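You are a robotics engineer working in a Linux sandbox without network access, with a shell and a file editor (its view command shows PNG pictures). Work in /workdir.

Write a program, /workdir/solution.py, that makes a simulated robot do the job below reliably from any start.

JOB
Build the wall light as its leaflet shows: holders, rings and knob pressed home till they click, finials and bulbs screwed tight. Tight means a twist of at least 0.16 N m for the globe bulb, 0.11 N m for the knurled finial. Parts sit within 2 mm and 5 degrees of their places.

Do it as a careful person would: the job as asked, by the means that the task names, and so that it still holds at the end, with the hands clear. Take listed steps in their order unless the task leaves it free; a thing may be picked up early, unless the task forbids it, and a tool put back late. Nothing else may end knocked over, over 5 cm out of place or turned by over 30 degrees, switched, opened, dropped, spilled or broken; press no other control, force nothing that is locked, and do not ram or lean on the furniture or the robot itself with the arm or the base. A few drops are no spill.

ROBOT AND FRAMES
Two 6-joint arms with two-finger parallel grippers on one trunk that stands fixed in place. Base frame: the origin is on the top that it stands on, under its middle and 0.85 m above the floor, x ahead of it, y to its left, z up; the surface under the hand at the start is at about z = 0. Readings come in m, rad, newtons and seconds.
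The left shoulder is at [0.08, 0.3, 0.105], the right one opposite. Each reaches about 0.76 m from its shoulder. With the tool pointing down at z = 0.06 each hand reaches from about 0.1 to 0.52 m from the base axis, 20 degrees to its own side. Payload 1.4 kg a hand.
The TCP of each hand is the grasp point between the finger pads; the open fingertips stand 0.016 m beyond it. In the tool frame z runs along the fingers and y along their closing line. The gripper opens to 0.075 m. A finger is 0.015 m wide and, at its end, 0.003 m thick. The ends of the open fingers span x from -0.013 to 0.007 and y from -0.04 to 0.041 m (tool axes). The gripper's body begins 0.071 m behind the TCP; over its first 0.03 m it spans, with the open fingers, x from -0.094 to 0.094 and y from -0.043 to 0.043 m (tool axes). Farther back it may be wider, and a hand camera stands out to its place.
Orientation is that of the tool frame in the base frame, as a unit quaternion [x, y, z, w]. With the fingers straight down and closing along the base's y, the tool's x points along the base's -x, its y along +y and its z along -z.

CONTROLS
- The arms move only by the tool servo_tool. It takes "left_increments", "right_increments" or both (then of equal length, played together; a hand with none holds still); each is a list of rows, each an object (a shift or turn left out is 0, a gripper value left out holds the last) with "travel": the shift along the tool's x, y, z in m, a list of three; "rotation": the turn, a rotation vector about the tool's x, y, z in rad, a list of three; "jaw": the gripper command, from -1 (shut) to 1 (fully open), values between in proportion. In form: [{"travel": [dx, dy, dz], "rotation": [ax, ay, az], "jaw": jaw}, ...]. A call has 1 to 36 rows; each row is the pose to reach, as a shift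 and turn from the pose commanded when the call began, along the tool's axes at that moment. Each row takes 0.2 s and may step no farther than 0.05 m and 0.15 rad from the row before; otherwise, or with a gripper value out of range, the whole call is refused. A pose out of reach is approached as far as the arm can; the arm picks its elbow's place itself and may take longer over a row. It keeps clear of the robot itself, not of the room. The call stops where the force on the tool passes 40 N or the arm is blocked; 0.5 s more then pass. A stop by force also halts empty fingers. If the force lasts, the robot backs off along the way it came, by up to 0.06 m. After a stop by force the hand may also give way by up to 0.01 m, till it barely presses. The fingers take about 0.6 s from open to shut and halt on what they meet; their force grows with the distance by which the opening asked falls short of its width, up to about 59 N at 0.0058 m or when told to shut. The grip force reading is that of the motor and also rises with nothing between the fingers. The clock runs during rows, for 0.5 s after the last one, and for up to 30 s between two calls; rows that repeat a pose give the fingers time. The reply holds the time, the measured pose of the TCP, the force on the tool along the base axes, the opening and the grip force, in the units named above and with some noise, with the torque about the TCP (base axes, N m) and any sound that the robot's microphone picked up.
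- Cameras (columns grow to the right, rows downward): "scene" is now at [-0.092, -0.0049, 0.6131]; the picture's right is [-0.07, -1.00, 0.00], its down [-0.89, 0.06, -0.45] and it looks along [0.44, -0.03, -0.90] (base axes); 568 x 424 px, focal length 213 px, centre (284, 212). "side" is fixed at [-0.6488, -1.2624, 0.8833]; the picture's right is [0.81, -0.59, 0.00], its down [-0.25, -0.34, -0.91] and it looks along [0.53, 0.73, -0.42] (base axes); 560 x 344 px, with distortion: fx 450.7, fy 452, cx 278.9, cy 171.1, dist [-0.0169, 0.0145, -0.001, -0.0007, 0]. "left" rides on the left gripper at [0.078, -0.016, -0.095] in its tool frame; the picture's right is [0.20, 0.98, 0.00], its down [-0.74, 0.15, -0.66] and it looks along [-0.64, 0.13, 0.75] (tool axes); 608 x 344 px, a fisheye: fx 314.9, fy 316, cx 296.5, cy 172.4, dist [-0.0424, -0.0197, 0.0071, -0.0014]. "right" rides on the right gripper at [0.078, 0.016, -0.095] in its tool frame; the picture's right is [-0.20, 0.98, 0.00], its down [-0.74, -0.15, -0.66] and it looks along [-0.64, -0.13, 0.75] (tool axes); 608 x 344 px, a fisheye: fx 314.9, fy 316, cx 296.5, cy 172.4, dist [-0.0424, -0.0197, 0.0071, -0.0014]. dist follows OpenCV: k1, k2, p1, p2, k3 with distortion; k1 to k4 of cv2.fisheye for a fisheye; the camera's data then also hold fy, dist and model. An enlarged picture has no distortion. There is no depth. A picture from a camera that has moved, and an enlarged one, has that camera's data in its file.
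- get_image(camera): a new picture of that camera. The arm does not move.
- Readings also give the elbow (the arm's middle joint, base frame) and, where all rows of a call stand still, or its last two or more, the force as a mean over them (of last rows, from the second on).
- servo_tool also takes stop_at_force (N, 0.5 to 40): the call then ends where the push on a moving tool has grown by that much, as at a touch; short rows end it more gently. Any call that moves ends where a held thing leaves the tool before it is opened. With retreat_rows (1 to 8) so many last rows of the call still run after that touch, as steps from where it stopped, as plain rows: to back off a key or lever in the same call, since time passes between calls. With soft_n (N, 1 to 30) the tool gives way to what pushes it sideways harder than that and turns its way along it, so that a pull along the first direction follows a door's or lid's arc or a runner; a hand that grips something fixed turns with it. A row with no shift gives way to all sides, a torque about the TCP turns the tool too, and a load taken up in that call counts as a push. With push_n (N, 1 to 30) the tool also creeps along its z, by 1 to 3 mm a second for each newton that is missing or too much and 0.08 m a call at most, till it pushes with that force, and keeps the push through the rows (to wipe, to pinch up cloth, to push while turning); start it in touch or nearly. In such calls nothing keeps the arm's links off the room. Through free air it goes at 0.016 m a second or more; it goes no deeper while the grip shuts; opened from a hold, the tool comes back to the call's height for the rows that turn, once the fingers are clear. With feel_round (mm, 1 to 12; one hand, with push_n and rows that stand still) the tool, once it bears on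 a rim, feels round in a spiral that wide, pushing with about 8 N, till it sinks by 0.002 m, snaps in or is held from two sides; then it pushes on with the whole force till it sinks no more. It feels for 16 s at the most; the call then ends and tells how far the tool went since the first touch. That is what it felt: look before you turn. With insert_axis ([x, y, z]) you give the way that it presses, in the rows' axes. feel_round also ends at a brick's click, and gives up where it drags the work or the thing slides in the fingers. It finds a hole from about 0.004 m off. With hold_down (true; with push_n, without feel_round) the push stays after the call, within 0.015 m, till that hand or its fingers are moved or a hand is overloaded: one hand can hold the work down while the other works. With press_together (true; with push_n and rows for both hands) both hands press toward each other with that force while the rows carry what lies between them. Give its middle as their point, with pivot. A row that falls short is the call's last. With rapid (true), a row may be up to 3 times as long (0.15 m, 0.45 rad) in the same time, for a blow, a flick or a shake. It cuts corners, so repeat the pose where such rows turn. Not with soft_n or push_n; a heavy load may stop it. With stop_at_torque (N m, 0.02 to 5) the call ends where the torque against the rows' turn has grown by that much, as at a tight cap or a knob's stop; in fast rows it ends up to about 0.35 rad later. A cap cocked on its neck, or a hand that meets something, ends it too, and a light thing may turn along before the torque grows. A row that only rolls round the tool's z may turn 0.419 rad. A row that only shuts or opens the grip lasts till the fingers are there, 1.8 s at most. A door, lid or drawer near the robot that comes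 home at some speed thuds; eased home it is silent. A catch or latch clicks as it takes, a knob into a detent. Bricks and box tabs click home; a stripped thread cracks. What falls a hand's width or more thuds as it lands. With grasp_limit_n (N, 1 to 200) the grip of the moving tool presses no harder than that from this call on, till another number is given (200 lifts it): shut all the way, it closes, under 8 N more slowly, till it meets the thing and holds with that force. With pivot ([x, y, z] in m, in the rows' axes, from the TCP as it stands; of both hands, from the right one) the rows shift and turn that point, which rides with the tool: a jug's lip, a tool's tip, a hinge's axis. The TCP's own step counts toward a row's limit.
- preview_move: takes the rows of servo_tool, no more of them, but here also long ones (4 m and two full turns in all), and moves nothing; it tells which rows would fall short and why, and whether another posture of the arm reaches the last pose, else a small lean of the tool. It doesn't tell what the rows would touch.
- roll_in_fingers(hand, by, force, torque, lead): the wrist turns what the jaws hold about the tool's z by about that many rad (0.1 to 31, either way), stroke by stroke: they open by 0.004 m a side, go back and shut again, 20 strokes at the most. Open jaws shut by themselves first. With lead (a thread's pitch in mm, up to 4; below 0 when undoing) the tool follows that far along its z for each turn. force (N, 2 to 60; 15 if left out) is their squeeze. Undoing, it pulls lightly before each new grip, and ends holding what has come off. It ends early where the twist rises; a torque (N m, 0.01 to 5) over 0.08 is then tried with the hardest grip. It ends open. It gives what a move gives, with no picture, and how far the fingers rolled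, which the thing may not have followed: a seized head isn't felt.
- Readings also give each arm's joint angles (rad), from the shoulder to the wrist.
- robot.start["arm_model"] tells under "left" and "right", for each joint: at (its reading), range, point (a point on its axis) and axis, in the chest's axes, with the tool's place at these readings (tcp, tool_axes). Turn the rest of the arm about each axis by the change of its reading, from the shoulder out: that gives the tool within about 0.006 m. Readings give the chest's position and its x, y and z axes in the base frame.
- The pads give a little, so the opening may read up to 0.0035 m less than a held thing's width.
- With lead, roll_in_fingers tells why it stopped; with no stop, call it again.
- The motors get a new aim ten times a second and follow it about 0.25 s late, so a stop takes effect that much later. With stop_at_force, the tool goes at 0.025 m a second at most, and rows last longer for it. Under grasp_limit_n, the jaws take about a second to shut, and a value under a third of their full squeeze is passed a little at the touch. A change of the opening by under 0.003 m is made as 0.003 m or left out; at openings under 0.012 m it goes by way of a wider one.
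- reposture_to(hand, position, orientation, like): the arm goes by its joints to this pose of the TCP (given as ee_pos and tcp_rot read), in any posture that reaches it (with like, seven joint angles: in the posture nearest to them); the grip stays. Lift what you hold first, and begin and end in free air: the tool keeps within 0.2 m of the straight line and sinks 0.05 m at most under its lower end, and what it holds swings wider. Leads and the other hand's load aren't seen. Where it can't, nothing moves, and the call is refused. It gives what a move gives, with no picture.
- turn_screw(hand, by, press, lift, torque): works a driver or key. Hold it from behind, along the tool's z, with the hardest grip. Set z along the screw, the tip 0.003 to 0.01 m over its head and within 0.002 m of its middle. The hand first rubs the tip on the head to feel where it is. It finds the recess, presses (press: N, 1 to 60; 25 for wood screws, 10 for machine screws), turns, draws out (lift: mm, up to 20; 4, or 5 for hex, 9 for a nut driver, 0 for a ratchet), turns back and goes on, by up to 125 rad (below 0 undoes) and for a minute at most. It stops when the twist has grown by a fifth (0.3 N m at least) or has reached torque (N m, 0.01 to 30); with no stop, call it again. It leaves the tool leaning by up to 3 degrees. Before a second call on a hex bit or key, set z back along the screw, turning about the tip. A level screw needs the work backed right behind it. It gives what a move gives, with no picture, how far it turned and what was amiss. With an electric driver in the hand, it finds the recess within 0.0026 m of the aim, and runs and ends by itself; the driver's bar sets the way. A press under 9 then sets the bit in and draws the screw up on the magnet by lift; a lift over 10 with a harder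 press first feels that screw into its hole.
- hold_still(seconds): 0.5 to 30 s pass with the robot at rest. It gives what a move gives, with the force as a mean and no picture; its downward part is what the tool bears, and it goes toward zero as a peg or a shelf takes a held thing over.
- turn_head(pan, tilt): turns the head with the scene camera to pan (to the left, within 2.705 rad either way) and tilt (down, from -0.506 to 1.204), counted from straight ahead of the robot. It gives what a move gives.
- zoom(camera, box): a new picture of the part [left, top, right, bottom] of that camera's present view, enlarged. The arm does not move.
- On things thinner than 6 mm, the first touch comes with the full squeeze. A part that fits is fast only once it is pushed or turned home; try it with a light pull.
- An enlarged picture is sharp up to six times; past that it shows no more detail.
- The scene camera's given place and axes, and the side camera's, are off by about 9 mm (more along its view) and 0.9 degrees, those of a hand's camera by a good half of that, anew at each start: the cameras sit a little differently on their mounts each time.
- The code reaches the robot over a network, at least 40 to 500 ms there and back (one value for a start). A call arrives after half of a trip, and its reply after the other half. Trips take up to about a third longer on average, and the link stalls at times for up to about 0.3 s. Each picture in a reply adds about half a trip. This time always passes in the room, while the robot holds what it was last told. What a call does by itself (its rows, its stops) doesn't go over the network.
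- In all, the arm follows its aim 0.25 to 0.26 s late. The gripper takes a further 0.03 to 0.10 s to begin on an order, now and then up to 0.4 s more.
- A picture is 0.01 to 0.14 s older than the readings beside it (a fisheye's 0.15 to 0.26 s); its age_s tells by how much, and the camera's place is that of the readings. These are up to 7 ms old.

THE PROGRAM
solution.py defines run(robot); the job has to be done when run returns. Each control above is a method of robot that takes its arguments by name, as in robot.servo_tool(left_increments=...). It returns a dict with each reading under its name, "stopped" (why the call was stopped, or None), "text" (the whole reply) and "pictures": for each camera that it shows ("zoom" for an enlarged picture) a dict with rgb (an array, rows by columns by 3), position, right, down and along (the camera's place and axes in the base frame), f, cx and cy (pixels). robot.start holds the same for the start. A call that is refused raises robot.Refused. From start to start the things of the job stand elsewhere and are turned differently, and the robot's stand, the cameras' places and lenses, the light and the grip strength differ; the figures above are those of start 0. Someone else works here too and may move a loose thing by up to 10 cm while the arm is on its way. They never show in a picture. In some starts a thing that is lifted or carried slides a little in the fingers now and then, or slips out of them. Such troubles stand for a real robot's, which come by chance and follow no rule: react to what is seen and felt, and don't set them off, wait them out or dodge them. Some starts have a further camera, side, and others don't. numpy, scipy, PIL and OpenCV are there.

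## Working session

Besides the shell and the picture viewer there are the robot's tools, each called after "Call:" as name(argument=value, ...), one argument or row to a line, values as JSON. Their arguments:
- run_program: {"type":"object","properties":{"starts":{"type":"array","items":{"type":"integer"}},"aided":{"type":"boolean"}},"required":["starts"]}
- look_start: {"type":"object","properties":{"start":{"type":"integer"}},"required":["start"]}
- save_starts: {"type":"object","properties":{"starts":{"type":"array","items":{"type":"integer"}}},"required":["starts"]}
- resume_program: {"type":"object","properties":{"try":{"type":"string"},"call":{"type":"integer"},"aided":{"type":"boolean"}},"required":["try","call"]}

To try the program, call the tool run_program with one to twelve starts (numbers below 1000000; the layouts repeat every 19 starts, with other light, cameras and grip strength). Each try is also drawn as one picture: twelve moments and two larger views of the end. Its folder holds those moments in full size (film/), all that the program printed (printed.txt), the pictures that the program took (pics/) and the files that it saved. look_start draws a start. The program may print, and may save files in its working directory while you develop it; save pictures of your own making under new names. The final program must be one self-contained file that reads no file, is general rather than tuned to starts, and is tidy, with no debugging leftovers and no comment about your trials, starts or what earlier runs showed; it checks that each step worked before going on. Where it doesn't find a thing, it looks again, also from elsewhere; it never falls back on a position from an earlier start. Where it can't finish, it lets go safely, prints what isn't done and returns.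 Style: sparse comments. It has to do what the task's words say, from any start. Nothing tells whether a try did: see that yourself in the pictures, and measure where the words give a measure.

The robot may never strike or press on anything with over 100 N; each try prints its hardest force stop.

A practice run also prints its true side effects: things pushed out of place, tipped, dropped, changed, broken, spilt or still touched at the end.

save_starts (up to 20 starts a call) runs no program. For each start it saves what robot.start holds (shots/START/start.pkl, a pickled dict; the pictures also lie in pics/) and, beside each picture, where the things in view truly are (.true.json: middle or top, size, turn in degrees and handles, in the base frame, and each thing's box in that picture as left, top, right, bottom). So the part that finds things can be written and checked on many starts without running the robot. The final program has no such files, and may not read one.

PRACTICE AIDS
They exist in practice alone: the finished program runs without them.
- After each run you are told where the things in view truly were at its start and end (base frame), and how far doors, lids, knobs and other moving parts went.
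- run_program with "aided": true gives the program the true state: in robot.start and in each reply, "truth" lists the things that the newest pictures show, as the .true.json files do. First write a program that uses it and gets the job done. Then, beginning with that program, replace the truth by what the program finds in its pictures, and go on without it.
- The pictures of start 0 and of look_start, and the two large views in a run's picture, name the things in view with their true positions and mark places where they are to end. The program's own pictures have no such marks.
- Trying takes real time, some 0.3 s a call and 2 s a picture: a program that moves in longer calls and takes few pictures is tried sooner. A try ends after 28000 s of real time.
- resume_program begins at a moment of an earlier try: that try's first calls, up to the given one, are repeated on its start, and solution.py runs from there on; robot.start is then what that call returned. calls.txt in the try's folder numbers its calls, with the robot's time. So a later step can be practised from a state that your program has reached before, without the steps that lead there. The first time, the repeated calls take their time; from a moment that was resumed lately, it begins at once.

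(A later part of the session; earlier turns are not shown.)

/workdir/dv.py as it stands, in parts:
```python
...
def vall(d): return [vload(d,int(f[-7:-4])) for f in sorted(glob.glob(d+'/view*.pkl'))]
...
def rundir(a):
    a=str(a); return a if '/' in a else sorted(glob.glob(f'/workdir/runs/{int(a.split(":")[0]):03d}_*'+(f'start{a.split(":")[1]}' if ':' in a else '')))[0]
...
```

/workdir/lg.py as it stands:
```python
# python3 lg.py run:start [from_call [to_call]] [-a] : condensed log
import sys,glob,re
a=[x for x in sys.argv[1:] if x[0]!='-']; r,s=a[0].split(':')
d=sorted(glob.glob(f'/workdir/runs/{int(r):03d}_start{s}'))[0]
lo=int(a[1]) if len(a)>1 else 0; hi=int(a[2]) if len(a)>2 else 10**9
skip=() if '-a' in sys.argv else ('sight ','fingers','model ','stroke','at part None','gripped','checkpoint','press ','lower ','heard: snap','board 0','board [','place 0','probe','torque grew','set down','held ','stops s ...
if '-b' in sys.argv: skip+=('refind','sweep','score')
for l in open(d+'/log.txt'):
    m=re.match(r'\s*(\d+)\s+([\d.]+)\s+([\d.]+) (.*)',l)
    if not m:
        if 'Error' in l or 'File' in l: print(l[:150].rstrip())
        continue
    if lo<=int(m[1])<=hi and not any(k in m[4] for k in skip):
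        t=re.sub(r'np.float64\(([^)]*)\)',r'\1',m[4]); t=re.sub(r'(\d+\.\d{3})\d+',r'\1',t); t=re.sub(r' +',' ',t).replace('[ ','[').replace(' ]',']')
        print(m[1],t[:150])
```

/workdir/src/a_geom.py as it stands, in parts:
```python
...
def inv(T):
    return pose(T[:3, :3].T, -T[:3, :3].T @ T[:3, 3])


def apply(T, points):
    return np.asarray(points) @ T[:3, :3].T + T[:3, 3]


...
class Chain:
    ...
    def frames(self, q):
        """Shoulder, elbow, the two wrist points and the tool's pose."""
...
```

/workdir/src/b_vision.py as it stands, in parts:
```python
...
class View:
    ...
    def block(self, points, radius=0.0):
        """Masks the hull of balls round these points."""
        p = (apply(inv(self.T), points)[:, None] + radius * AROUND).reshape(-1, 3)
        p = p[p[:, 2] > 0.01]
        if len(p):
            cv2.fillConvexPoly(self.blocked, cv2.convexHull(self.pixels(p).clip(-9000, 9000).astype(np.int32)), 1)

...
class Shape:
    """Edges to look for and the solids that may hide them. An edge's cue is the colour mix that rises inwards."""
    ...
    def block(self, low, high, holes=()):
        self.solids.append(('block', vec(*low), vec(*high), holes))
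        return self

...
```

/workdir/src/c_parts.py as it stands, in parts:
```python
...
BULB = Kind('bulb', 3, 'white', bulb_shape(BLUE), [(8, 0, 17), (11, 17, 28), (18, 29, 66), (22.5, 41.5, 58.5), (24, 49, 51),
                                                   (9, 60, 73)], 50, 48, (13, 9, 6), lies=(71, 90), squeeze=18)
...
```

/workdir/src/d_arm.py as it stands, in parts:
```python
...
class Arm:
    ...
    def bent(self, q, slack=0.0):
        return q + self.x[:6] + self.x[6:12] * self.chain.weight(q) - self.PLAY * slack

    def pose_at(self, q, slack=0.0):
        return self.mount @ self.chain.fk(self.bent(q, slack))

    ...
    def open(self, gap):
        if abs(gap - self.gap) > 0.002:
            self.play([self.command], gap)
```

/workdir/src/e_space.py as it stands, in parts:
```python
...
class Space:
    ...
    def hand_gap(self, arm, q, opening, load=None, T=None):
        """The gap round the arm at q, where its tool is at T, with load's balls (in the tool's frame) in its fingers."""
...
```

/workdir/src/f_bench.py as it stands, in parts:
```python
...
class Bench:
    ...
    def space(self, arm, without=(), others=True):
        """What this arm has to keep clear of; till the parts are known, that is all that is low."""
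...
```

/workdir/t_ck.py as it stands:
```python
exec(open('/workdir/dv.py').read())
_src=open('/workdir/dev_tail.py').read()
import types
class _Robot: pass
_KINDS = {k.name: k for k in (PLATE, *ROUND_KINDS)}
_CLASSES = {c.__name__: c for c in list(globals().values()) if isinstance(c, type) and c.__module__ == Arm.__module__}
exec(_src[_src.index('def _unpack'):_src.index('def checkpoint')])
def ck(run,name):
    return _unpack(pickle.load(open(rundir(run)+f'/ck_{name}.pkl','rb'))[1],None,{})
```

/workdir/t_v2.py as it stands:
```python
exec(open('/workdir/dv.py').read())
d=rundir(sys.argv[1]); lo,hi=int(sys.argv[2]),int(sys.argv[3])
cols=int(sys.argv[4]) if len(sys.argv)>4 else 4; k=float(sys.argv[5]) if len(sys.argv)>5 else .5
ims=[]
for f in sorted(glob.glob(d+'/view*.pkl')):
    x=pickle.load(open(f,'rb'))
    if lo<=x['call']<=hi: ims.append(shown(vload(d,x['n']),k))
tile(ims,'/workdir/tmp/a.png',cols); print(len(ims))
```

```bash
cd /workdir && python3 t_v2.py 37:69 735 790 3 0.75; python3 lg.py 37:69 746 850 -a | cut -c1-120 | sed 's/17.800//' | head -16
```

```text
5
746 held bulb 0.72 [-0.44 0.11 -1.27 -19.63 12.66 27.09] 0.78 [-1.8 0.01 -0.78 -14.3 147.19 19.28]
747 board 0.65 501 [-0.04 1.92 -0.16 -0.72 0.48 -3.17]
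748  * servo_tool None ["left hand out of reach, approached as far as the arm can: row 4 (row 4: the arm would meet the 
753  * servo_tool None ["left hand out of reach, approached as far as the arm can: row 2 (row 2: the arm would meet the 
754  * reposture_to stopped (left hand): the arm was blocked (arm near the robot's body); the commanded pose is now the 
754 probe [-0.74 2.03 22.69] [0.35 3.1 21.15]  [-0.4 0.7 -1.4]
755  * servo_tool None ["left hand out of reach, approached as far as the arm can: row 1 (row 1: the arm would meet the 
757  * servo_tool None ["left hand out of reach, approached as far as the arm can: row 1 (row 1: the arm would meet the 
759  * servo_tool None ["left hand out of reach, approached as far as the arm can: row 1 (row 1: the arm would meet the 
761  * servo_tool None ["left hand out of reach, approached as far as the arm can: row 1 (row 1: the arm would meet the 
763  * servo_tool None ["left hand out of reach, approached as far as the arm can: row 2 (row 2: the arm would meet the 
764 probe [0.35 3.1 21.15] [0.35 3.1 21.15]  [-0.3 1.2 -2.7]
769 probe [0.53 3.41 21.06] [1.89 3.93 18.9]  [0.5 0.6 3.1]
774 probe [0.21 3.24 22.72] [3.9 4.79 19.18]  [0.3 0.1 3.4]
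779 probe [2.73 2.55 25.38] [3.58 2.39 18.56]  [0.5 -0.5 2.8]
784 probe [2.16 2.78 22.53] [4.12 2.11 18.77]  [1.2 0.2 3.3]
```

View /workdir/tmp/a.png

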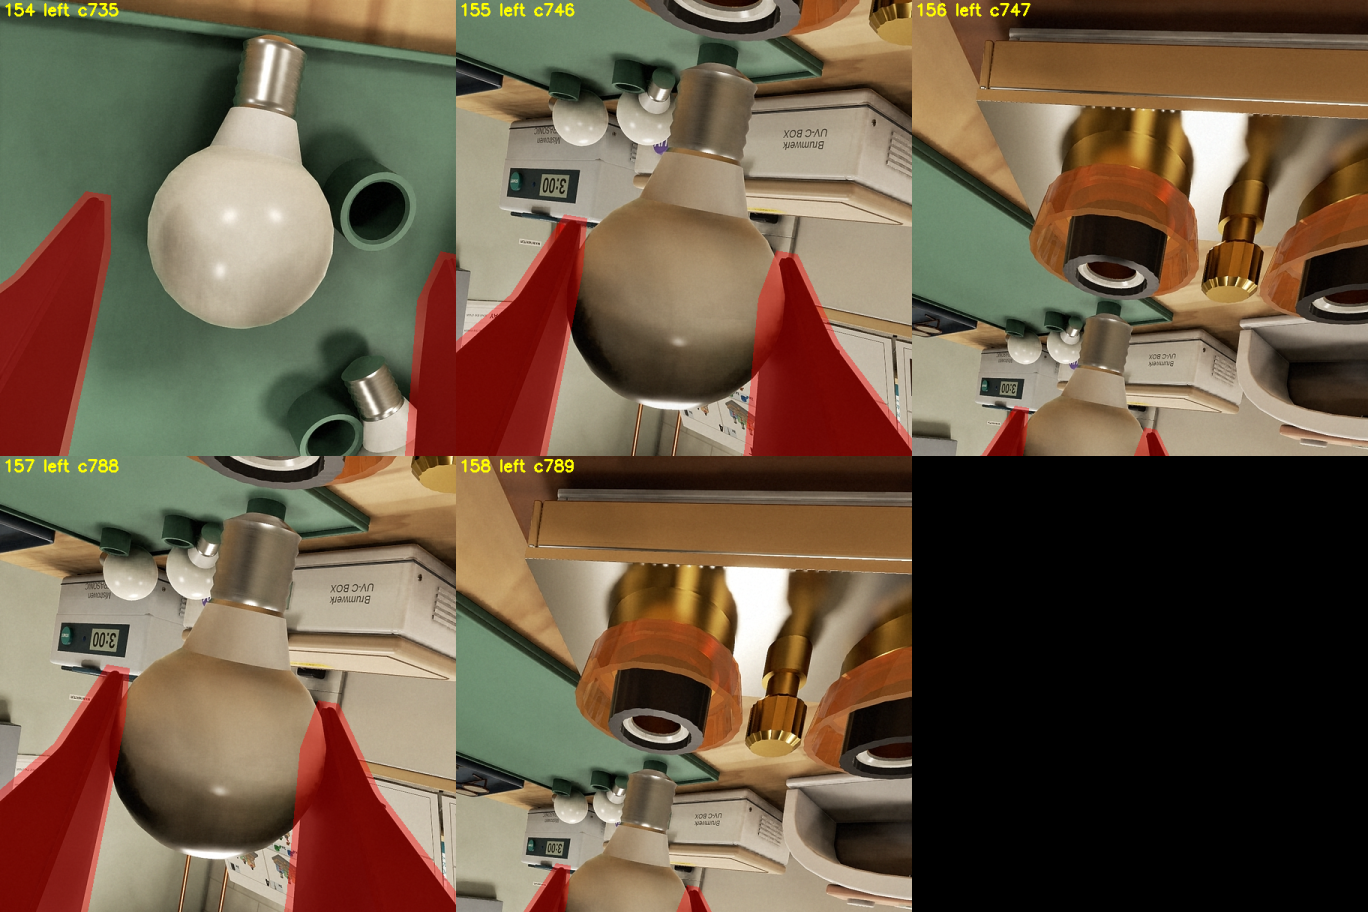

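```bash
cd /workdir && python3 lg.py 37:62 $(grep "checkpoint holder1" runs/037_start62/log.txt | awk '{print $1}') $(grep "checkpoint holder2" runs/037_start62/log.txt | awk '{print $1}') | cut -c1-125 | head -60; for e in 13.80 9.79 " 9.00"; do grep -h "probe" runs/037_*/log.txt | grep -e "] *$e" | sed 's/.*probe//' | python3 -c "
import sys,re
for p in sys.stdin:
    v=re.findall(r'\[(.*?)\]',p)
    if v: a,b,f=[[float(x) for x in s.split()] for s in v]; print('%.0f/%.0f/%.0f'%(b[2],(b[0]**2+b[1]**2)**.5,f[2]),end=' ')
print()"; done; grep -c "leant" runs/037_*/log.txt | tr '\n' ' '; grep -h "  \* " runs/037_*/log.txt | sed 's/.*  \* //; s/[0-9.]\+/N/g' | cut -c1-90 | sort | uniq -c | sort -rn | head -24
```

```text
228 DONE holder (0.0, 0.013) True
228 plan holder left cost 3.75 [111.88 392.36 15.12] lean 60 1.58 0.031 0.76 0.041 [220. 73.76 25.3] 0.001
231 refind holder [0.97, 0.98] [0.05 -0.3 0.13] [-0.17 0.98 -0.03] False
231 plan holder left cost 2.17 [111.93 392.06 15.25] lean 54 0.44 0.041 0.62 0.041 [220. 73.76 25.3] 0.001
234 refind holder [0.95, 0.95] [0.04 -0.37 -0.33] [-0.18 0.98 -0.01] False
235  * preview_move None ["left hand would fall short: row 11, 12, 13 (row 11: the arm would meet the robot's body; short by 
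235 plan holder left cost 2.81 [111.96 391.69 14.92] lean 60 0.64 0.041 0.76 0.041 [220. 73.76 25.3] 0.001
238 refind holder [0.94, 0.95] [-0.21 0.66 0.36] [0.19 -0.98 -0.05] False
238 plan holder left cost 3.77 [111.75 392.36 15.28] lean 60 1.60 0.031 0.76 0.041 [220. 73.76 25.3] 0.001
241 refind holder [0.9, 0.98] [0.31 -0.35 -0.05] [-0.17 0.98 -0.03] False
241 plan holder left cost 2.86 [112.07 392.01 15.23] lean 60 0.69 0.041 0.76 0.041 [220. 73.76 25.3] 0.001
244 refind holder [0.96, 0.96] [-0.14 -0.3 -0.14] [-0.18 0.98 -0.01] False
245  * preview_move None ["left hand would fall short: row 14, 15 (row 14: the arm would meet the robot's body; short by 0.02
245 plan holder left cost 2.96 [111.92 391.71 15.08] lean 60 0.79 0.035 0.76 0.041 [220. 73.76 25.3] 0.001
248 refind holder [0.95, 0.95] [-0.02 0.04 -0.06] [-0.18 0.98 -0.01] False
249  * preview_move None ["left hand would fall short: row 11, 12, 13 (row 11: the arm would meet the robot's body; short by 
249 plan holder left cost 4.12 [111.9 391.75 15.03] lean 72 0.21 0.041 0.26 0.041 [220. 73.76 12.5] 0.001
252 refind holder [0.94, 0.95] [-0.1 0.7 0.28] [0.19 -0.98 -0.05] False
252 plan holder left cost 3.75 [111.81 392.44 15.31] lean 60 1.57 0.031 0.76 0.041 [220. 73.76 25.3] 0.001
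255 refind holder [0.9, 0.98] [-0.01 -0.32 -0.3] [-0.17 0.98 -0.03] False
255 plan holder left cost 4.09 [111.8 392.12 15.01] lean 78 0.19 0.041 0.23 0.041 [220. 73.76 12.5] 0.001
258 refind holder [0.96, 0.95] [0.35 -0.12 0.13] [-0.18 0.98 -0.01] False
259  * preview_move None ["left hand would fall short: row 12, 13, 14 (row 12: the arm would meet the robot's body; short by 
259 plan holder left cost 4.20 [112.15 392. 15.14] lean 66 0.25 0.041 0.31 0.041 [220. 73.76 12.5] 0.001
262 refind holder [0.95, 0.95] [-0.1 0.01 -0.06] [-0.18 0.98 -0.01] False
263  * preview_move None ["left hand would fall short: row 12, 13, 14 (row 12: the arm would meet the robot's body; short by 
263 plan holder left cost 4.30 [112.05 392.01 15.08] lean 90 0.37 0.041 0.19 0.041 [140. 553.76 12.5] 0.001
266 refind holder [0.94, 0.95] [-0.17 0.68 0.31] [0.19 -0.98 -0.05] False
266 plan holder left cost 3.75 [111.88 392.69 15.39] lean 60 1.58 0.031 0.76 0.041 [220. 73.76 25.3] 0.001
269 refind holder [0.97, 0.98] [0.12 -0.63 -0.31] [-0.17 0.98 -0.03] False
269 plan holder left cost 4.30 [112. 392.06 15.08] lean 90 0.37 0.041 0.19 0.041 [140. 553.76 12.5] 0.001
272 refind holder [0.95, 0.95] [0.18 -0.37 0.09] [-0.18 0.98 -0.01] False
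273  * preview_move None ["left hand would fall short: row 12, 13, 14 (row 12: the arm would meet the robot's body; short by 
273 plan holder left cost 4.49 [112.18 391.68 15.17] lean 72 0.43 0.041 0.26 0.041 [220. 73.76 12.5] 0.001
276 refind holder [0.94, 0.95] [-0.3 0.68 0.32] [0.19 -0.98 -0.05] False
276 plan holder left cost 3.76 [111.88 392.36 15.49] lean 60 1.59 0.031 0.76 0.041 [220. 73.76 25.3] 0.001
279 refind holder [0.9, 0.98] [0.04 -0.44 -0.34] [-0.17 0.98 -0.03] False
279 plan holder left cost 4.37 [111.91 391.93 15.15] lean 90 0.17 0.067 0.14 0.067 [220. 73.76 12.5] 0.001
282 refind holder [0.94, 0.94] [0.01 -0.17 -0.05] [-0.18 0.98 -0.01] False
285 refind holder [0.98] [0.82 0.28 -0.44] [-0.14 0.99 -0.06] False
295 release 0.062 0.062
296 plan holder left cost 2.26 [220.58 73.08 12.5] lean -42 0.55 0.041 0.48 0.041 [220. 73.76 25.3] 0.001
298 refind holder [0.92, 0.92] [-1.75 -1.54 0.93] [-0.63 0.77 -0.04] True
301 refind holder [0.81] [0.55 0.03 0.09] [-0.64 0.77 -0.] True
315 release 0.037 0.036
316 plan holder left direct cost 0.01 [219.81 73.43 25.3] lean 0 0.00 0.041 0.01 0.041 [333.38 121.96 47.5] 0.001
318 refind holder [0.63] [-6.92 -2.33 0.24] [0. 0. 1.] True
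338 release 0.037 0.036
340 DONE holder (0.08, 0.013) True
340 plan plate left direct cost 0.83 [390.98 494.19 13.8] lean 6 0.28 0.066 0.30 0.066 [342.81 201.63 36.] 0.001
3/1/2 3/0/2 3/1/3 4/0/2 3/1/1 3/1/4 1/0/1 2/0/4 3/1/1 3/1/2 3/1/1 2/1/-1 4/1/2 2/1/2 3/1/2 2/1/4 4/1/1 3/1/1 11/5/10 1/0/0 3/0/1 2/0/2 2/1/3 2/1/4 3/0/2 3/1/3 2/2/3 
5/1/7 6/0/7 4/1/4 6/1/6 5/2/6 6/1/6 6/1/9 6/0/8 6/1/8 5/1/6 4/0/8 6/1/8 5/1/6 4/2/5 5/1/8 5/0/7 5/1/5 5/1/6 6/1/8 6/1/8 4/0/7 6/1/7 6/1/9 6/1/8 6/2/6 5/1/6 6/2/7 6/0/7 6/0/7 7/1/6 5/2/6 7/1/8 7/1/8 5/0/7 5/1/6 5/1/4 
5/2/4 6/1/5 5/1/4 5/1/3 9/3/9 10/3/8 9/3/8 6/1/4 4/1/4 5/0/3 5/0/3 5/0/6 5/0/5 9/3/7 5/0/4 5/1/4 3/1/4 9/3/7 5/1/6 5/0/4 6/0/4 6/1/6 7/0/6 
runs/037_start58/log.txt:0 runs/037_start59/log.txt:0 runs/037_start60/log.txt:0 runs/037_start61/log.txt:0 runs/037_start62/log.txt:8 runs/037_start63/log.txt:0 runs/037_start64/log.txt:0 runs/037_start65/log.txt:0 runs/037_start66/log.txt:0 runs/037_start67/log.txt:0 runs/037_start68/log.txt:0 runs/037_start69/log.txt:0      82 servo_tool stopped in row N (left hand): the torque grew by the amount asked; the commande
     69 servo_tool None ['heard: snap']
     20 servo_tool None ["left hand out of reach, approached as far as the arm can: row N (row N: 
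      7 servo_tool None ['the left forearm leant on something, up to N N']
      6 preview_move None ["left hand would fall short: row N (row N: the arm would meet the robot
      5 servo_tool stopped in row N (right hand): the torque grew by the amount asked; the command
      5 preview_move None ["left hand would fall short: row N, N, N (row N: the arm would meet the
      5 preview_move None ["left hand would fall short: row N, N (row N: the arm would meet the ro
      4 servo_tool stopped in row N (left hand): the held thing left the tool; the commanded pose 
      3 preview_move None ['left hand would fall short: row N (row N: joint N at its end (N is at 
      2 preview_move None ['left hand would fall short: row N, N, N, N, N, N, N (row N: joint N at
      1 servo_tool stopped in row N (right hand): the arm was blocked; the commanded pose is now t
      1 servo_tool stopped in row N (left hand): the force on the tool passed its limit at N N (th
      1 servo_tool None ['heard: thud']
      1 reposture_to stopped (left hand): the arm was blocked (forearm on something outside); the 
      1 reposture_to stopped (left hand): the arm was blocked (arm near the robot's body); the com
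      1 preview_move None ['left hand would fall short: row N, N, N, N, N, N, N, N, N (row N: join
      1 preview_move None ['left hand would fall short: row N, N, N, N (row N: joint N at its end 
```

```bash
cd /workdir
sed -n 175,235p src/c_parts.py; grep -n "class Thing" -A42 src/f_bench.py | cut -d- -f2- ; grep -n "def floor" -A6 src/f_bench.py; grep -n "def hand_gap" -B1 -A22 src/e_space.py | cut -d- -f2-; grep -n "def arm_balls\|def hand_balls" -A14 src/e_space.py | cut -d- -f2-
```

```text
def mouth_end(view, T):
    """1 where a holder's dark mouth is at the top of T, -1 where it is at the foot, 0 where no end is in sight."""
    for end, z in ((1, HOLDER.height - 0.001), (-1, 0.001)):
        face = view.project(apply(T, [EZ * z + r * heading(a) for r in (0.003, 0.006, 0.0095) for a in range(19)]))
        sight = view.T[:3, 3] - apply(T, EZ * z)
        facing = end * T[:3, 2] @ unit(sight)
        if facing > 0.24 and facing * view.f / norm(sight) > 450 and view.usable(face).mean() > 0.7:
            tones = sample(view.tone(), face[view.usable(face)][None])[0].mean(1)
            return end if np.subtract(*np.percentile(tones, (85, 15))) > 0.3 else -end
    return 0


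def axis_hidden(view, kind, T):
    """Does a bulb's globe hide its neck, so that the view does not tell where it points?"""
    return kind is BULB and (Trace(view, kind.shape, inv(view.T) @ T).points[:, 2] < 0.03).sum() < 16


def rest_fit(view, kind, T, side=0.002, tries=300, among=None):
    """The fit of a part that rests near T, with a score that also counts its colour.
    With among, the shapes and poses of what it has fallen on, it may be askew and at another height."""
    lying = abs(T[2, 2]) < 0.9
    tilt = 0.15 if among else (0.15 if kind is BULB else 0.06) if lying else 0.05 if kind is BULB else 0.004
    turn = 0.15 if lying or among else 0.03 if kind is PLATE else 1e-4
    if axis_hidden(view, kind, T):
        tilt = turn = 0.002
    cover = [(shape, inv(view.T) @ S) for shape, S in among or [(CUP, T)] * (kind is BULB and not lying)]
    fit = find(view, kind.shape, T, kind.spread(T, side, side if among else 0.0015, turn, tilt), cover, tries, best=2)
    end = mouth_end(view, fit.T) if fit and kind is HOLDER else 1
    if end < 0 or (fit and kind is RING and fit.T[2, 2] < 0):
        T = fit.T @ shift(z=kind.height) @ pose(rot(EX * math.pi))
        fit = find(view, kind.shape, T, kind.spread(T, 0.001, 0.0015, turn / 5, tilt / 2), cover, 0)
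    if fit:
        vague = (lying or bool(among)) and axis_hidden(view, kind, fit.T)
        fit.kind, fit.sure, fit.askew = kind, end != 0 and not vague, bool(among)
        fit.score = fit.quality * colour_score(view, kind, fit.T) * (0.8 if vague else 0.88 if kind is KNOB and lying else 1)
        for shape, S in among or ():
            body = apply(inv(S) @ fit.T, 0.8 * kind.rim + 0.2 * kind.middle * EZ)
            fit.score *= max(0, 1 - 2 * (shape.hides(body, body + 1e-4) | (body[:, 2] < -0.003)).mean())
    return fit


def spot(view, kind, floor, allowed, taken, most=8, among=None):
    """Fits of the parts of a kind in a view; floor(xy) is the height they rest on, allowed(xy) where they may be."""
    px = view.f / norm(view.on_level(view.size / 2, 0.01) - view.T[:3, 3])
    k = max(1, int(px / 1250))
    small = view.layers.setdefault(k, view.reduced(k))
    grid = np.stack(np.meshgrid(*(np.arange(0, n, 4) for n in small.size)), -1)
    region = allowed(small.on_level(grid, min(kind.radius, kind.middle))[..., :2]) & (small.rays(grid) @ small.T[2, :3] < 0)
    region = cv2.resize(region.astype(np.uint8), small.blocked.shape[::-1], interpolation=cv2.INTER_NEAREST)
    mask = (small.tint(kind.tint) * region * (small.blocked == 0)).astype(np.float32)
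    for other, T in taken:
        cv2.fillConvexPoly(mask, silhouette(small, other, T), 0)
        cv2.polylines(mask, [silhouette(small, other, T)], True, 0, 5)
    size = px / k * max(kind.radius, 0.4 * kind.height if kind is not BULB else 0)
    turns = 8 if kind is KNOB else 16
    postures = [(t * RAD, n * 2 * math.pi / turns, 0) for t in kind.lies for n in range(turns)]
    if among:
        postures = [(t * RAD, n * 2 * math.pi / turns, up) for t, turns in TUMBLES for n in range(turns) for up in (0, 0.02)]

    def placed(uv, tilt, yaw, up):
        height, level = kind.centre(kind.resting((0, 0), 0, tilt, yaw))[2], 0.003
13:class Thing:
    """A part; place is its pose on the board once it is fitted."""

    def __init__(self, fit):
        self.kind, self.place, self.sure, self.strikes, self.turned = fit.kind, None, False, 0, 0.0
        self.seen(fit)

    def seen(self, fit):
        self.T, self.score, self.askew, self.sharpness = fit.T, fit.score, fit.askew, fit.view.f / norm(fit.C[:3, 3])
        self.sure = self.sure or fit.sure

    @property
    def fitted(self):
        return self.place is not None

    @property
    def likely(self):
        return self.score > 0.5 and self.strikes < 4

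    @property
    def centre(self):
        return self.kind.centre(self.T)

    @property
    def upright(self):
        return self.T[2, 2] > 0.9

    def solids(self):
        if self.kind is PLATE:
            return [slab(self.T, mm(-120, -28, 0), mm(120, 28, 16), 2)]
        if self.kind is BULB:
            return [drum(self.T, 0.01, 0, 0.03), solid(self.T @ shift(z=0.05), (0, 0, 0), 0, 0.024)]
        return [drum(self.T, *d, wall=0.003 if self.kind is SHADE else 2.0) for d in self.kind.drums]


class Bench:
    """What is known of the bench: the board, the trays and the parts, in the frame that the board anchors."""

    def __init__(self, robot, arms):
        self.robot, self.arms = robot, arms
        self.lens = robot.start['pictures']['scene']
        self.fix, self.wood, self.cov = np.eye(4), WOOD, np.zeros((6, 6))
        self.board, self.trays, self.things, self.surveyed = None, [], [], False
141:    def floor(self, xy):
142-        if within(self.board @ shift(*SEATS[1]), (0.116, 0.024), xy):
143-            return PLATE_TOP if self.covered else SEAT_TOP
144-        if self.on_board(xy):
145-            return SLAB_TOP
146-        return TRAY_FLOOR if any(within(T, half, xy) for T, half, _ in self.trays) else 0.0
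147-

63:    def hand_gap(self, arm, q, opening, load=None, T=None):
        """The gap round the arm at q, where its tool is at T, with load's balls (in the tool's frame) in its fingers."""
        frames = _, elbow, wrist, _, told = arm.chain.frames(q)
        T = arm.pose_at(q) if T is None else T
        fore = apply(T @ inv(told), wrist + np.outer((0, 0.3, 0.6), elbow - wrist))
        balls = hand_balls(T, opening, load)
        return min(guard_gap(arm, frames, opening), self.gap(balls[len(HAND):]),
                   self.gap(np.concatenate([balls[:len(HAND)], np.column_stack([fore, (0.04,) * 3])])))


def hand_balls(T, opening, load=None):
    tips = FINGER + (0, opening / 2, 0, 0)
    balls = np.concatenate([HAND, tips, tips * (1, -1, 1, 1)] + ([] if load is None else [load]))
    balls[:, :3] = apply(T, balls[:, :3])
    return balls


def mount_solids(foot, more=0.0, weight=1.0):
    return [drum(foot, 0.044 + more, 0, 0.14 + more, weight)] + [
        slab(foot, mm(-28, -y, 0) - (more, 2 * more, 0), mm(28, y, z) + more * vec(1, 2, 1), weight)
        for y, z in ((110, 12), (94, 34), (78, 56), (62, 78))]


73:def hand_balls(T, opening, load=None):
    tips = FINGER + (0, opening / 2, 0, 0)
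    balls = np.concatenate([HAND, tips, tips * (1, -1, 1, 1)] + ([] if load is None else [load]))
    balls[:, :3] = apply(T, balls[:, :3])
    return balls


def mount_solids(foot, more=0.0, weight=1.0):
    return [drum(foot, 0.044 + more, 0, 0.14 + more, weight)] + [
        slab(foot, mm(-28, -y, 0) - (more, 2 * more, 0), mm(28, y, z) + more * vec(1, 2, 1), weight)
        for y, z in ((110, 12), (94, 34), (78, 56), (62, 78))]


def guard_gap(arm, frames, opening):
    """Roughly the room left till the robot's own guard, which goes by the readings, stops the hand."""
```

```bash
cd /workdir && grep -n "def frames" -A16 src/a_geom.py | cut -d- -f2-; sed -n 1,62p src/e_space.py; cat > t_x2.py <<'E'
exec(open('/workdir/t_ck.py').read())
job=ck('37:62','bulb2'); d=rundir('37:62'); arm=job.arms[0]
for v in vall(d):
    if v.call in (1111,):
        fr=arm.chain.frames(v.q); T=arm.pose_at(v.q); M=T@inv(fr[4])
        print(v.q, 'tool',T[:3,3],T[:3,2],T[:3,0]); print([apply(M,p) if np.ndim(p)==1 else 0 for p in fr[:4]])
        print(job.bench.space(arm).hand_gap(arm,v.q,0.05))
        print(arm.chain.frames(arm.bent(v.q))[1:3], arm.mount[:3,3])
print([t.centre for t in job.bench.things if t.kind is BULB])
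E
python3 t_x2.py
```

```text
128:    def frames(self, q):
        """Shoulder, elbow, the two wrist points and the tool's pose."""
        out, lateral = heading(-self.side * q[0]), heading(math.pi / 2 - self.side * q[0])
        link = lambda a: out * math.sin(a) + EZ * math.cos(a)
        shoulder = self.base + out * self.OFFSET
        elbow = shoulder + self.UPPER * link(q[1])
        wrist = elbow + self.FORE * link(q[1] + q[2]) + self.FORE_RISE * link(q[1] + q[2] - math.pi / 2)
        pitch = q[1] + q[2] + q[3]
        centre = wrist + self.WRIST * link(pitch)
        swing, roll = self.side * (q[4] - math.pi / 2), -self.side * q[5]
        z = link(pitch) * math.cos(swing) + lateral * math.sin(swing)
        x0 = link(pitch + math.pi / 2)
        x = x0 * math.cos(roll) + cross(z, x0) * math.sin(roll)
        return shoulder, elbow, wrist, centre, pose(np.c_[x, cross(z, x), z], centre + self.TOOL * z + self.CRANK * x)

    def fk(self, q):
        return self.frames(q)[4]


# --------------------------------------------------------------- clearance

def solid(T, half, round_xy=0.0, round_all=0.0, weight=1.0, wall=2.0):
    """A rounded box or tube; the gap to it counts weight times, so that floors may be neared."""
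    return np.r_[T[:3, :3].ravel(), T[:3, 3], half, round_xy, round_all, weight, wall / 2]


def slab(T, low, high, weight=1.0):
    return solid(T @ pose(p=(vec(*low) + high) / 2), (vec(*high) - low) / 2, weight=weight)


def drum(T, r, low, high, weight=1.0, wall=2.0):
    return solid(T @ shift(z=(low + high) / 2), (0, 0, (high - low) / 2), r, 0, weight, wall)


def rod(a, b, r):
    return solid(along_axis(b - a + 1e-9, (a + b) / 2), (0, 0, norm(b - a) / 2), 0, r)


def finger_points():
    points = []
    for z in (15.5, 12, 8, 3, -4, -13, -22, -33, -46, -60):
        back = np.interp(z, (-60, -45, 15.5), (-94, -62, -10))
        thick = np.interp(z, (-60, -41, -13, 13), (27, 19.5, 7.8, 3.2))
        for x in np.linspace(back, 6.5, 4 + int((6.5 - back) / 20)):
            points += [(x, y, z, np.interp(z, (-60, -13, 8), (8, 2.5, 0))) for y in (0, thick)]
    return mm(*points)


FINGER = finger_points()
HAND = mm(*[(x, y, -86, 15) for x in (-80, -56, -32, -8) for y in (-29, 0, 29)],
          *[(-44, 0, z, 36) for z in (-122, -150, -178)], *[(x, 0, -122 + 0.1 * x, 15) for x in (5, 25, 45, 65)],
          (88, -14, -112, 19), (88, 14, -112, 19))


class Space:
    """Solids to keep clear of."""
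    FAR = 0.04

    def __init__(self, solids):
        s = np.array(solids, np.float32)
        self.turn, self.centre, self.half = s[:, :9].reshape(-1, 3, 3), s[:, 9:12], s[:, 12:15]
        self.round_xy, self.round_all, self.weight, self.wall = s[:, 15:].T
        size = self.half + self.round_all[:, None] + np.outer(self.round_xy, (1, 1, 0))
        size = (abs(self.turn) @ size[..., None])[..., 0] + self.FAR
        self.low, self.high = self.centre - size, self.centre + size

    def gap(self, balls):
        """The least gap to any of these balls (x, y, z, radius), up to FAR."""
        p, r = balls[:, :3].astype(np.float32), balls[:, 3:].astype(np.float32)
        near = np.flatnonzero(((p + r).max(0) > self.low).all(1) & ((p - r).min(0) < self.high).all(1))
        if not len(near):
            return self.FAR
        d = abs((p - self.centre[near, None]) @ self.turn[near]) - self.half[near, None]
        x, y, z = d[..., 0], d[..., 1], d[..., 2]
        flat = np.hypot(np.maximum(x, 0), np.maximum(y, 0)) + np.minimum(np.maximum(x, y), 0) - self.round_xy[near, None]
        flat = abs(flat + self.wall[near, None]) - self.wall[near, None]
        d = np.hypot(np.maximum(flat, 0), np.maximum(z, 0)) + np.minimum(np.maximum(flat, z), 0) - r.T
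        return min(self.FAR, float(((d.min(1) - self.round_all[near]) * self.weight[near]).min()))

[ 0.0144  0.0901  2.1771  1.3276  1.6296 -0.2437] tool [0.1727 0.3222 0.0589] [-0.4163  0.0909 -0.9047] [-0.8845  0.1902  0.4261]
[array([0.0653, 0.2961, 0.0997]), array([0.0825, 0.2833, 0.3628]), array([0.3115, 0.2963, 0.2579]), array([0.2808, 0.2987, 0.1906])]
0.020267656473537468
(array([0.104 , 0.2992, 0.3677]), array([0.3303, 0.2957, 0.2563])) [-0.0158  0.0028 -0.0023]
[array([0.3524, 0.2817, 0.105 ]), array([0.3335, 0.1229, 0.105 ]), array([0.3429, 0.2023, 0.105 ])]
```

```bash
cd /workdir && grep -n "^ *11\(10\|17\|18\)\b" runs/037_start62/calls.txt | cut -c1-420; ls runs/037_start62/film runs/037_start62/pics | tail -22 | tr '\n' ' '; grep "^1118\|^1110" runs/037_start62/log.txt | cut -c1-500; grep -l "leant" runs/*/log.txt; grep -n "def furniture" -A24 src/f_bench.py | cut -d- -f2-
```

```text
1110:1110 2717.6 s servo_tool
1117:1117 2726.6 s servo_tool
1118:1118 2727.9 s reposture_to
899_zoom.json 899_zoom.png 911_zoom.json 911_zoom.png 916_zoom.json 916_zoom.png 927_zoom.json 927_zoom.png 928_zoom.json 928_zoom.png 939_zoom.json 939_zoom.png 943_zoom.json 943_zoom.png 954_zoom.json 954_zoom.png 955_zoom.json 955_zoom.png 989_zoom.json 989_zoom.png 991_zoom.json 991_zoom.png 1110 2717.6 379.5    * servo_tool None ['the left forearm leant on something, up to 6 N']
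1118 2727.9 380.5    * reposture_to stopped (left hand): the arm was blocked (forearm on something outside); the commanded pose is now the measured one ['the left forearm leant on something, up to 26 N', 'stopped (left hand): the arm was blocked (forearm on something outside); the commanded pose is now the measured one']
1118 2727.9 380.5 at part held back [28.32 -0.02  7.48] [-2.8  0.1  1.2]
runs/037_start62/log.txt
248:    def furniture(self):
        """What stands on the bench besides the parts. Appliances stand behind the trays, and other things beside them."""
        world = np.eye(4)
        solids = [rod(0 * EZ, vec(*self.lens['position']), 0.04), drum(world, 0.06, 0, 0.04),
                  slab(world, (0.64, -1, 0), (1, 1, 0.8)), *(s for arm in self.arms for s in mount_solids(arm.foot, 0, 2))]
        if self.board is None:
            return solids + [slab(world, (0.45, -1, 0), (1, 1, 0.2))]
        low, high = self.ends
        solids += [slab(world, (self.back + 0.025, -1, 0), (1, 1, 0.045)),
                   slab(world, (self.back + 0.025, -1, 0), (1, self.trays[0][0][1, 3] - 0.17, 0.1)),
                   slab(world, (self.back + 0.06, -1, 0), (1, 1, 0.1)),
                   slab(world, (self.back + 0.01, -1, 0), (1, low + 0.03, 0.25)),
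                   slab(world, (self.back + 0.01, high + 0.03, 0), (1, 1, 0.25)),
                   *self.cluttered(0.2, -1, 1, low - 0.004, 0.025), *self.cluttered(0.2, high + 0.03, 1, 1, 0.03),
                   *self.cluttered(-1, high + 0.09, 1, 1, 0.04),
                   slab(self.board, mm(-135, -50, 0), mm(135, 50, 20), 2),
                   solid(self.board @ shift(*SEATS[1], BOX_TOP / 2), (0.116, 0.024, BOX_TOP / 2), weight=2, wall=0.003),
                   drum(self.board @ shift(*SHAFT), 0.003, 0, SHAFT_TOP)]
        solids += [drum(self.board @ shift(*at), 0.016, 0, SEAT_TOP, 2) for at in SEATS]
        solids += [drum(self.board @ shift(*at), 0.003, 0, STUD_TOP) for at in STUDS]
        return solids + [drum(T @ shift(x, y), r, 0, TRAY_FLOOR + h, 2) for T, _, posts in self.trays for x, y, r, h in posts]

    def space(self, arm, without=(), others=True):
        """What this arm has to keep clear of; till the parts are known, that is all that is low."""
        solids = [slab(np.eye(4), (-1, -1, -0.1), (1, 1, 0.0 if self.surveyed else 0.085), 4 if self.surveyed else 1)]
```

View /workdir/runs/037_start62/film.png

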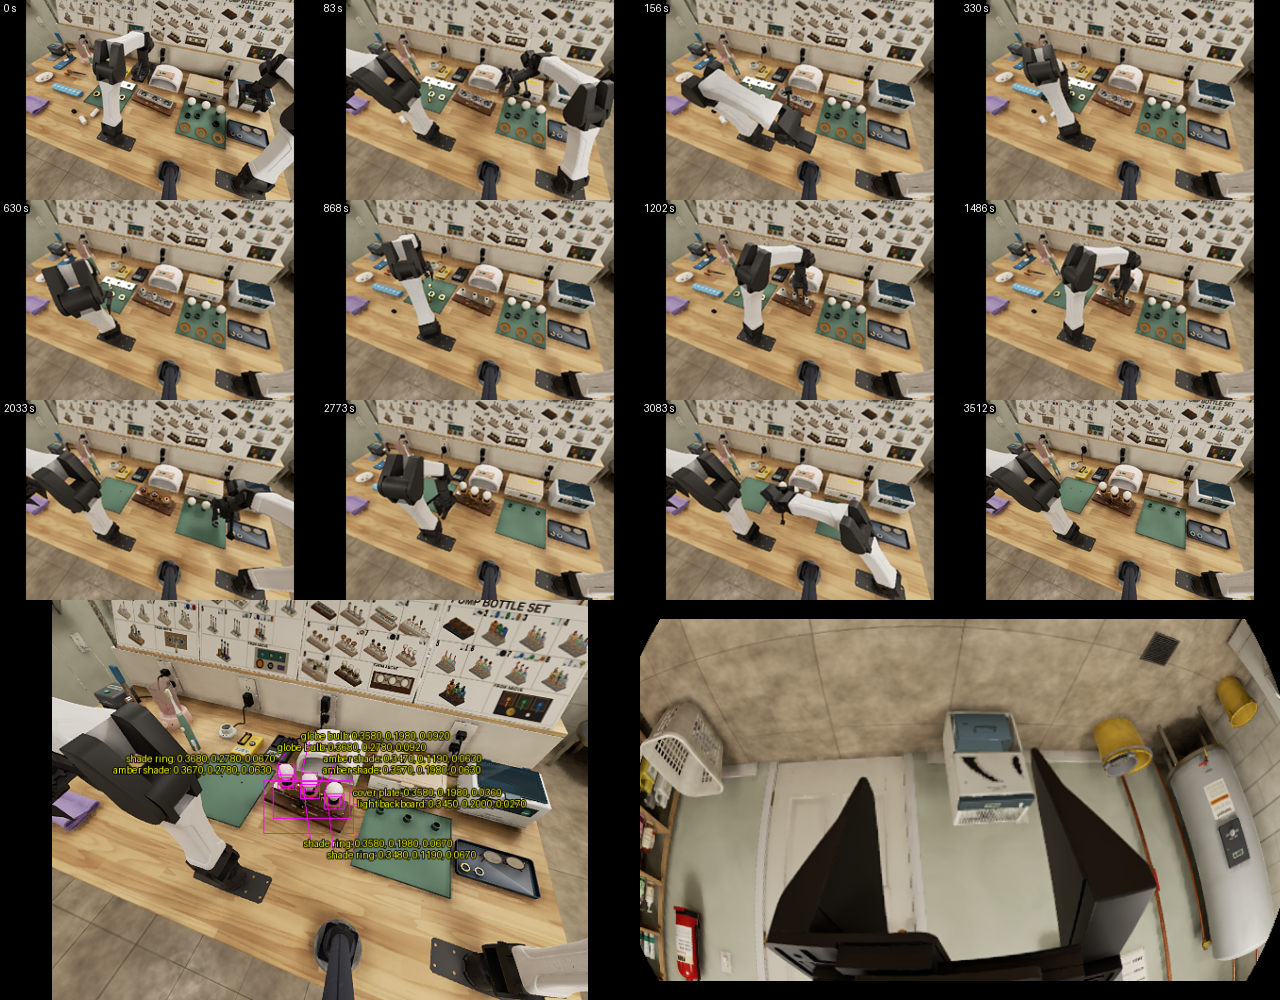

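```bash
cd /workdir && grep -n "frames" src/*.py | cut -c1-170; sed -n '/^def guard_gap/,$p' src/e_space.py; sed -n 1,50p src/g_survey.py
```

```text
src/a_geom.py:128:    def frames(self, q):
src/a_geom.py:144:        return self.frames(q)[4]
src/a_geom.py:168:        shoulder, elbow, wrist, centre, T = self.frames(q)
src/e_space.py:65:        frames = _, elbow, wrist, _, told = arm.chain.frames(q)
src/e_space.py:69:        return min(guard_gap(arm, frames, opening), self.gap(balls[len(HAND):]),
src/e_space.py:86:def guard_gap(arm, frames, opening):
src/e_space.py:88:    shoulder, elbow, _, _, T = frames
src/e_space.py:100:    shoulder, elbow, wrist, centre, T = arm.chain.frames(arm.q + arm.x[:6])
src/f_bench.py:75:            shoulder, elbow, wrist, centre, T = arm.chain.frames(arm.q + arm.x[:6])
src/g_survey.py:20:                close = any(guard_gap(arm, arm.chain.frames(q), opening) < Space.FAR for q in (goal, *then))
src/h_handler.py:88:            room = guard_gap(arm, arm.chain.frames(deepest(arm, q, kind, T)), width)
src/h_handler.py:227:        wide = min(0.075, plan.pick.gap + 0.02 * (guard_gap(arm, arm.chain.frames(planned), 0.075) > 0.015))
def guard_gap(arm, frames, opening):
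    """Roughly the room left till the robot's own guard, which goes by the readings, stops the hand."""
    shoulder, elbow, _, _, T = frames
    x, y, _ = T[:3, 3] - 0.07 * T[:3, 2]
    if math.hypot(x - arm.chain.base[0], abs(y) - abs(arm.chain.base[1])) > 0.26 and math.hypot(x, y) > 0.22:
        return Space.FAR
    balls, upper = hand_balls(T, opening), elbow - shoulder
    d = balls[:, :3] - shoulder
    d -= np.outer(np.clip(d @ upper / (upper @ upper), 0, 1), upper)
    gap = min((np.linalg.norm(d, axis=1) - balls[:, 3]).min() - 0.03, arm.body.gap(balls))
    return Space.FAR if gap > 0.035 else 0.6 * (gap + 0.012)


def arm_solids(arm):
    shoulder, elbow, wrist, centre, T = arm.chain.frames(arm.q + arm.x[:6])
    p, T = apply(arm.mount, [shoulder, elbow, wrist, centre]), arm.mount @ T
    return [rod(a, b, 0.045) for a, b in zip(p, p[1:])] + [
        slab(T, mm(-94, -62, -170), mm(8, 62, -45)), slab(T, mm(-62, -58, -45), mm(8, 58, 16)),
        slab(T, mm(0, -35, -135), mm(107, 35, -93))]


def tucked(waist):
    return vec(waist, -0.1, 1.55, 1.3, math.pi / 2, 0)


def route(arm, space, goal, opening, load=None, margin=0.02):
    """Joint waypoints from where the arm is to goal, or None."""
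    start, levers = arm.q, vec(0.4, 0.45, 0.35, 0.24, 0.2, 0.12)
    length = lambda a, b: norm((a - b) * levers)
    ends = [(q, min(margin, space.hand_gap(arm, q, opening, load)) - 0.001) for q in (start, goal)]
    known = {}

    def clear(a, b):
        key = a.tobytes(), b.tobytes()
        if key not in known:
            steps = np.linspace(0, 1, 2 + int(length(a, b) / 0.008))
            known[key] = all(
                space.hand_gap(arm, q, opening, load) >= min(margin, *(g + 0.2 * length(q, e) for e, g in ends))
                for q in (a + s * (b - a) for s in np.r_[steps[::7], steps]))
        return known[key]

    def exits(q):
        T = arm.pose_at(q)
        lifts = [arm.solve(S, -0.3) for h in (0.03, 0.07) for S in (shift(z=h) @ T, T @ shift(z=-h))]
        lifts = [np.clip(v, arm.chain.low + 0.03, arm.chain.high - 0.03) for v in lifts if v is not None]
        raised = [q - vec(0, a, b, 0, 0, 0) for a, b in ((0.12, 0), (0.28, 0), (0, 0.2), (0.15, 0.3))]
        return [q] + [v for v in lifts + raised + [tucked(q[0])] if arm.chain.margin(v) > 0.02]

    rng = np.random.default_rng(0)
    outs, ins = exits(start), exits(goal)
    middles = [tucked((start[0] + goal[0]) / 2) + rng.normal(size=6) * (0.3, 0.3, 0.3, 0.3, 0.4, 0.7) for _ in range(8)]
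    paths = [[start, a, b, goal] for a in outs for b in ins]
    detours = [[start, a, m, b, goal] for m in middles if arm.chain.margin(m) > 0.05 for a in outs for b in ins]
    for group in (paths, detours):
        for path in sorted(group, key=lambda p: sum(length(a, b) + 0.01 * (a is not b) for a, b in zip(p, p[1:]))):
            if all(a is b or clear(a, b) for a, b in zip(path, path[1:])):
                return [b for a, b in zip(path, path[1:]) if a is not b]
    return None


# ------------------------------------------------------------------ survey

class Surveyor:
    """Gets the arms about, learns their errors and finds the parts."""

    def __init__(self, robot):
        self.robot = robot
        self.arms = [Arm(robot, name) for name in ('left', 'right')]
        self.bench = Bench(robot, self.arms)
        self.rng, self.busy = np.random.default_rng(0), self.arms[0]

    def travel(self, arm, goal, margin=0.02, gap=None, rest=1, then=()):
        """Takes the arm round what is in its way; False where there is no way, or none onward to the postures then."""
        space, opening = self.bench.space(arm, [arm.held]), max(arm.opening, gap or 0)
        for least in (margin, margin / 2, 0.003):
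            path = route(arm, space, goal, opening, arm.load(), least)
            if path:
                close = any(guard_gap(arm, arm.chain.frames(q), opening) < Space.FAR for q in (goal, *then))
                return (not close or arm.allows([*path, *then])) and not arm.follow(path, rest=rest, gap=gap)
        return False

    def park(self, arm):
        goal = tucked(-1.6 if arm.name == 'left' else -1.3)
        if abs(arm.q - goal).max() > 0.1 and not self.travel(arm, goal, 0.03):
            raise Trouble(f'the {arm.name} arm finds no way to its rest')

    def make_room(self, arm):
        """Gives this arm its turn; the stops of the other one may have changed its commanded pose."""
        if arm is not self.busy:
            self.park(self.busy)
            self.busy = arm
            arm.relax()

    def stand_over(self, arm, point, distance, axis=None):
        """Goes where the hand's camera sees point over the fingers: steeply, or aslant along an axis."""
        found = []
        for lean in np.arange(-20, 41, 10) * RAD:
            for yaw in np.arange(24) * math.pi / 12:
                for far in (distance, 1.3 * distance):
                    T = tool_pose(point, yaw, lean) @ pose(p=-arm.eye[:3, 3] - far * vec(-0.37, 0, 0.93))
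                    q = arm.solve(T, 0.06)
                    if q is not None:
                        slant = 0 if axis is None else 3 * max(0, 0.5 - abs(T[:3, :3] @ vec(-0.37, 0, 0.93) @ axis))
                        found.append((abs(lean + 0.15) + 2 * far / distance + 0.25 * abs(q - arm.q).max() + slant, q))
        space = self.bench.space(arm)
        clear = (q for _, q in sorted(found, key=lambda f: f[0]) if space.hand_gap(arm, q, 0.075) > 0.02)
        return any(self.travel(arm, q, gap=0.075, rest=2) for q in itertools.islice(clear, 3))
```

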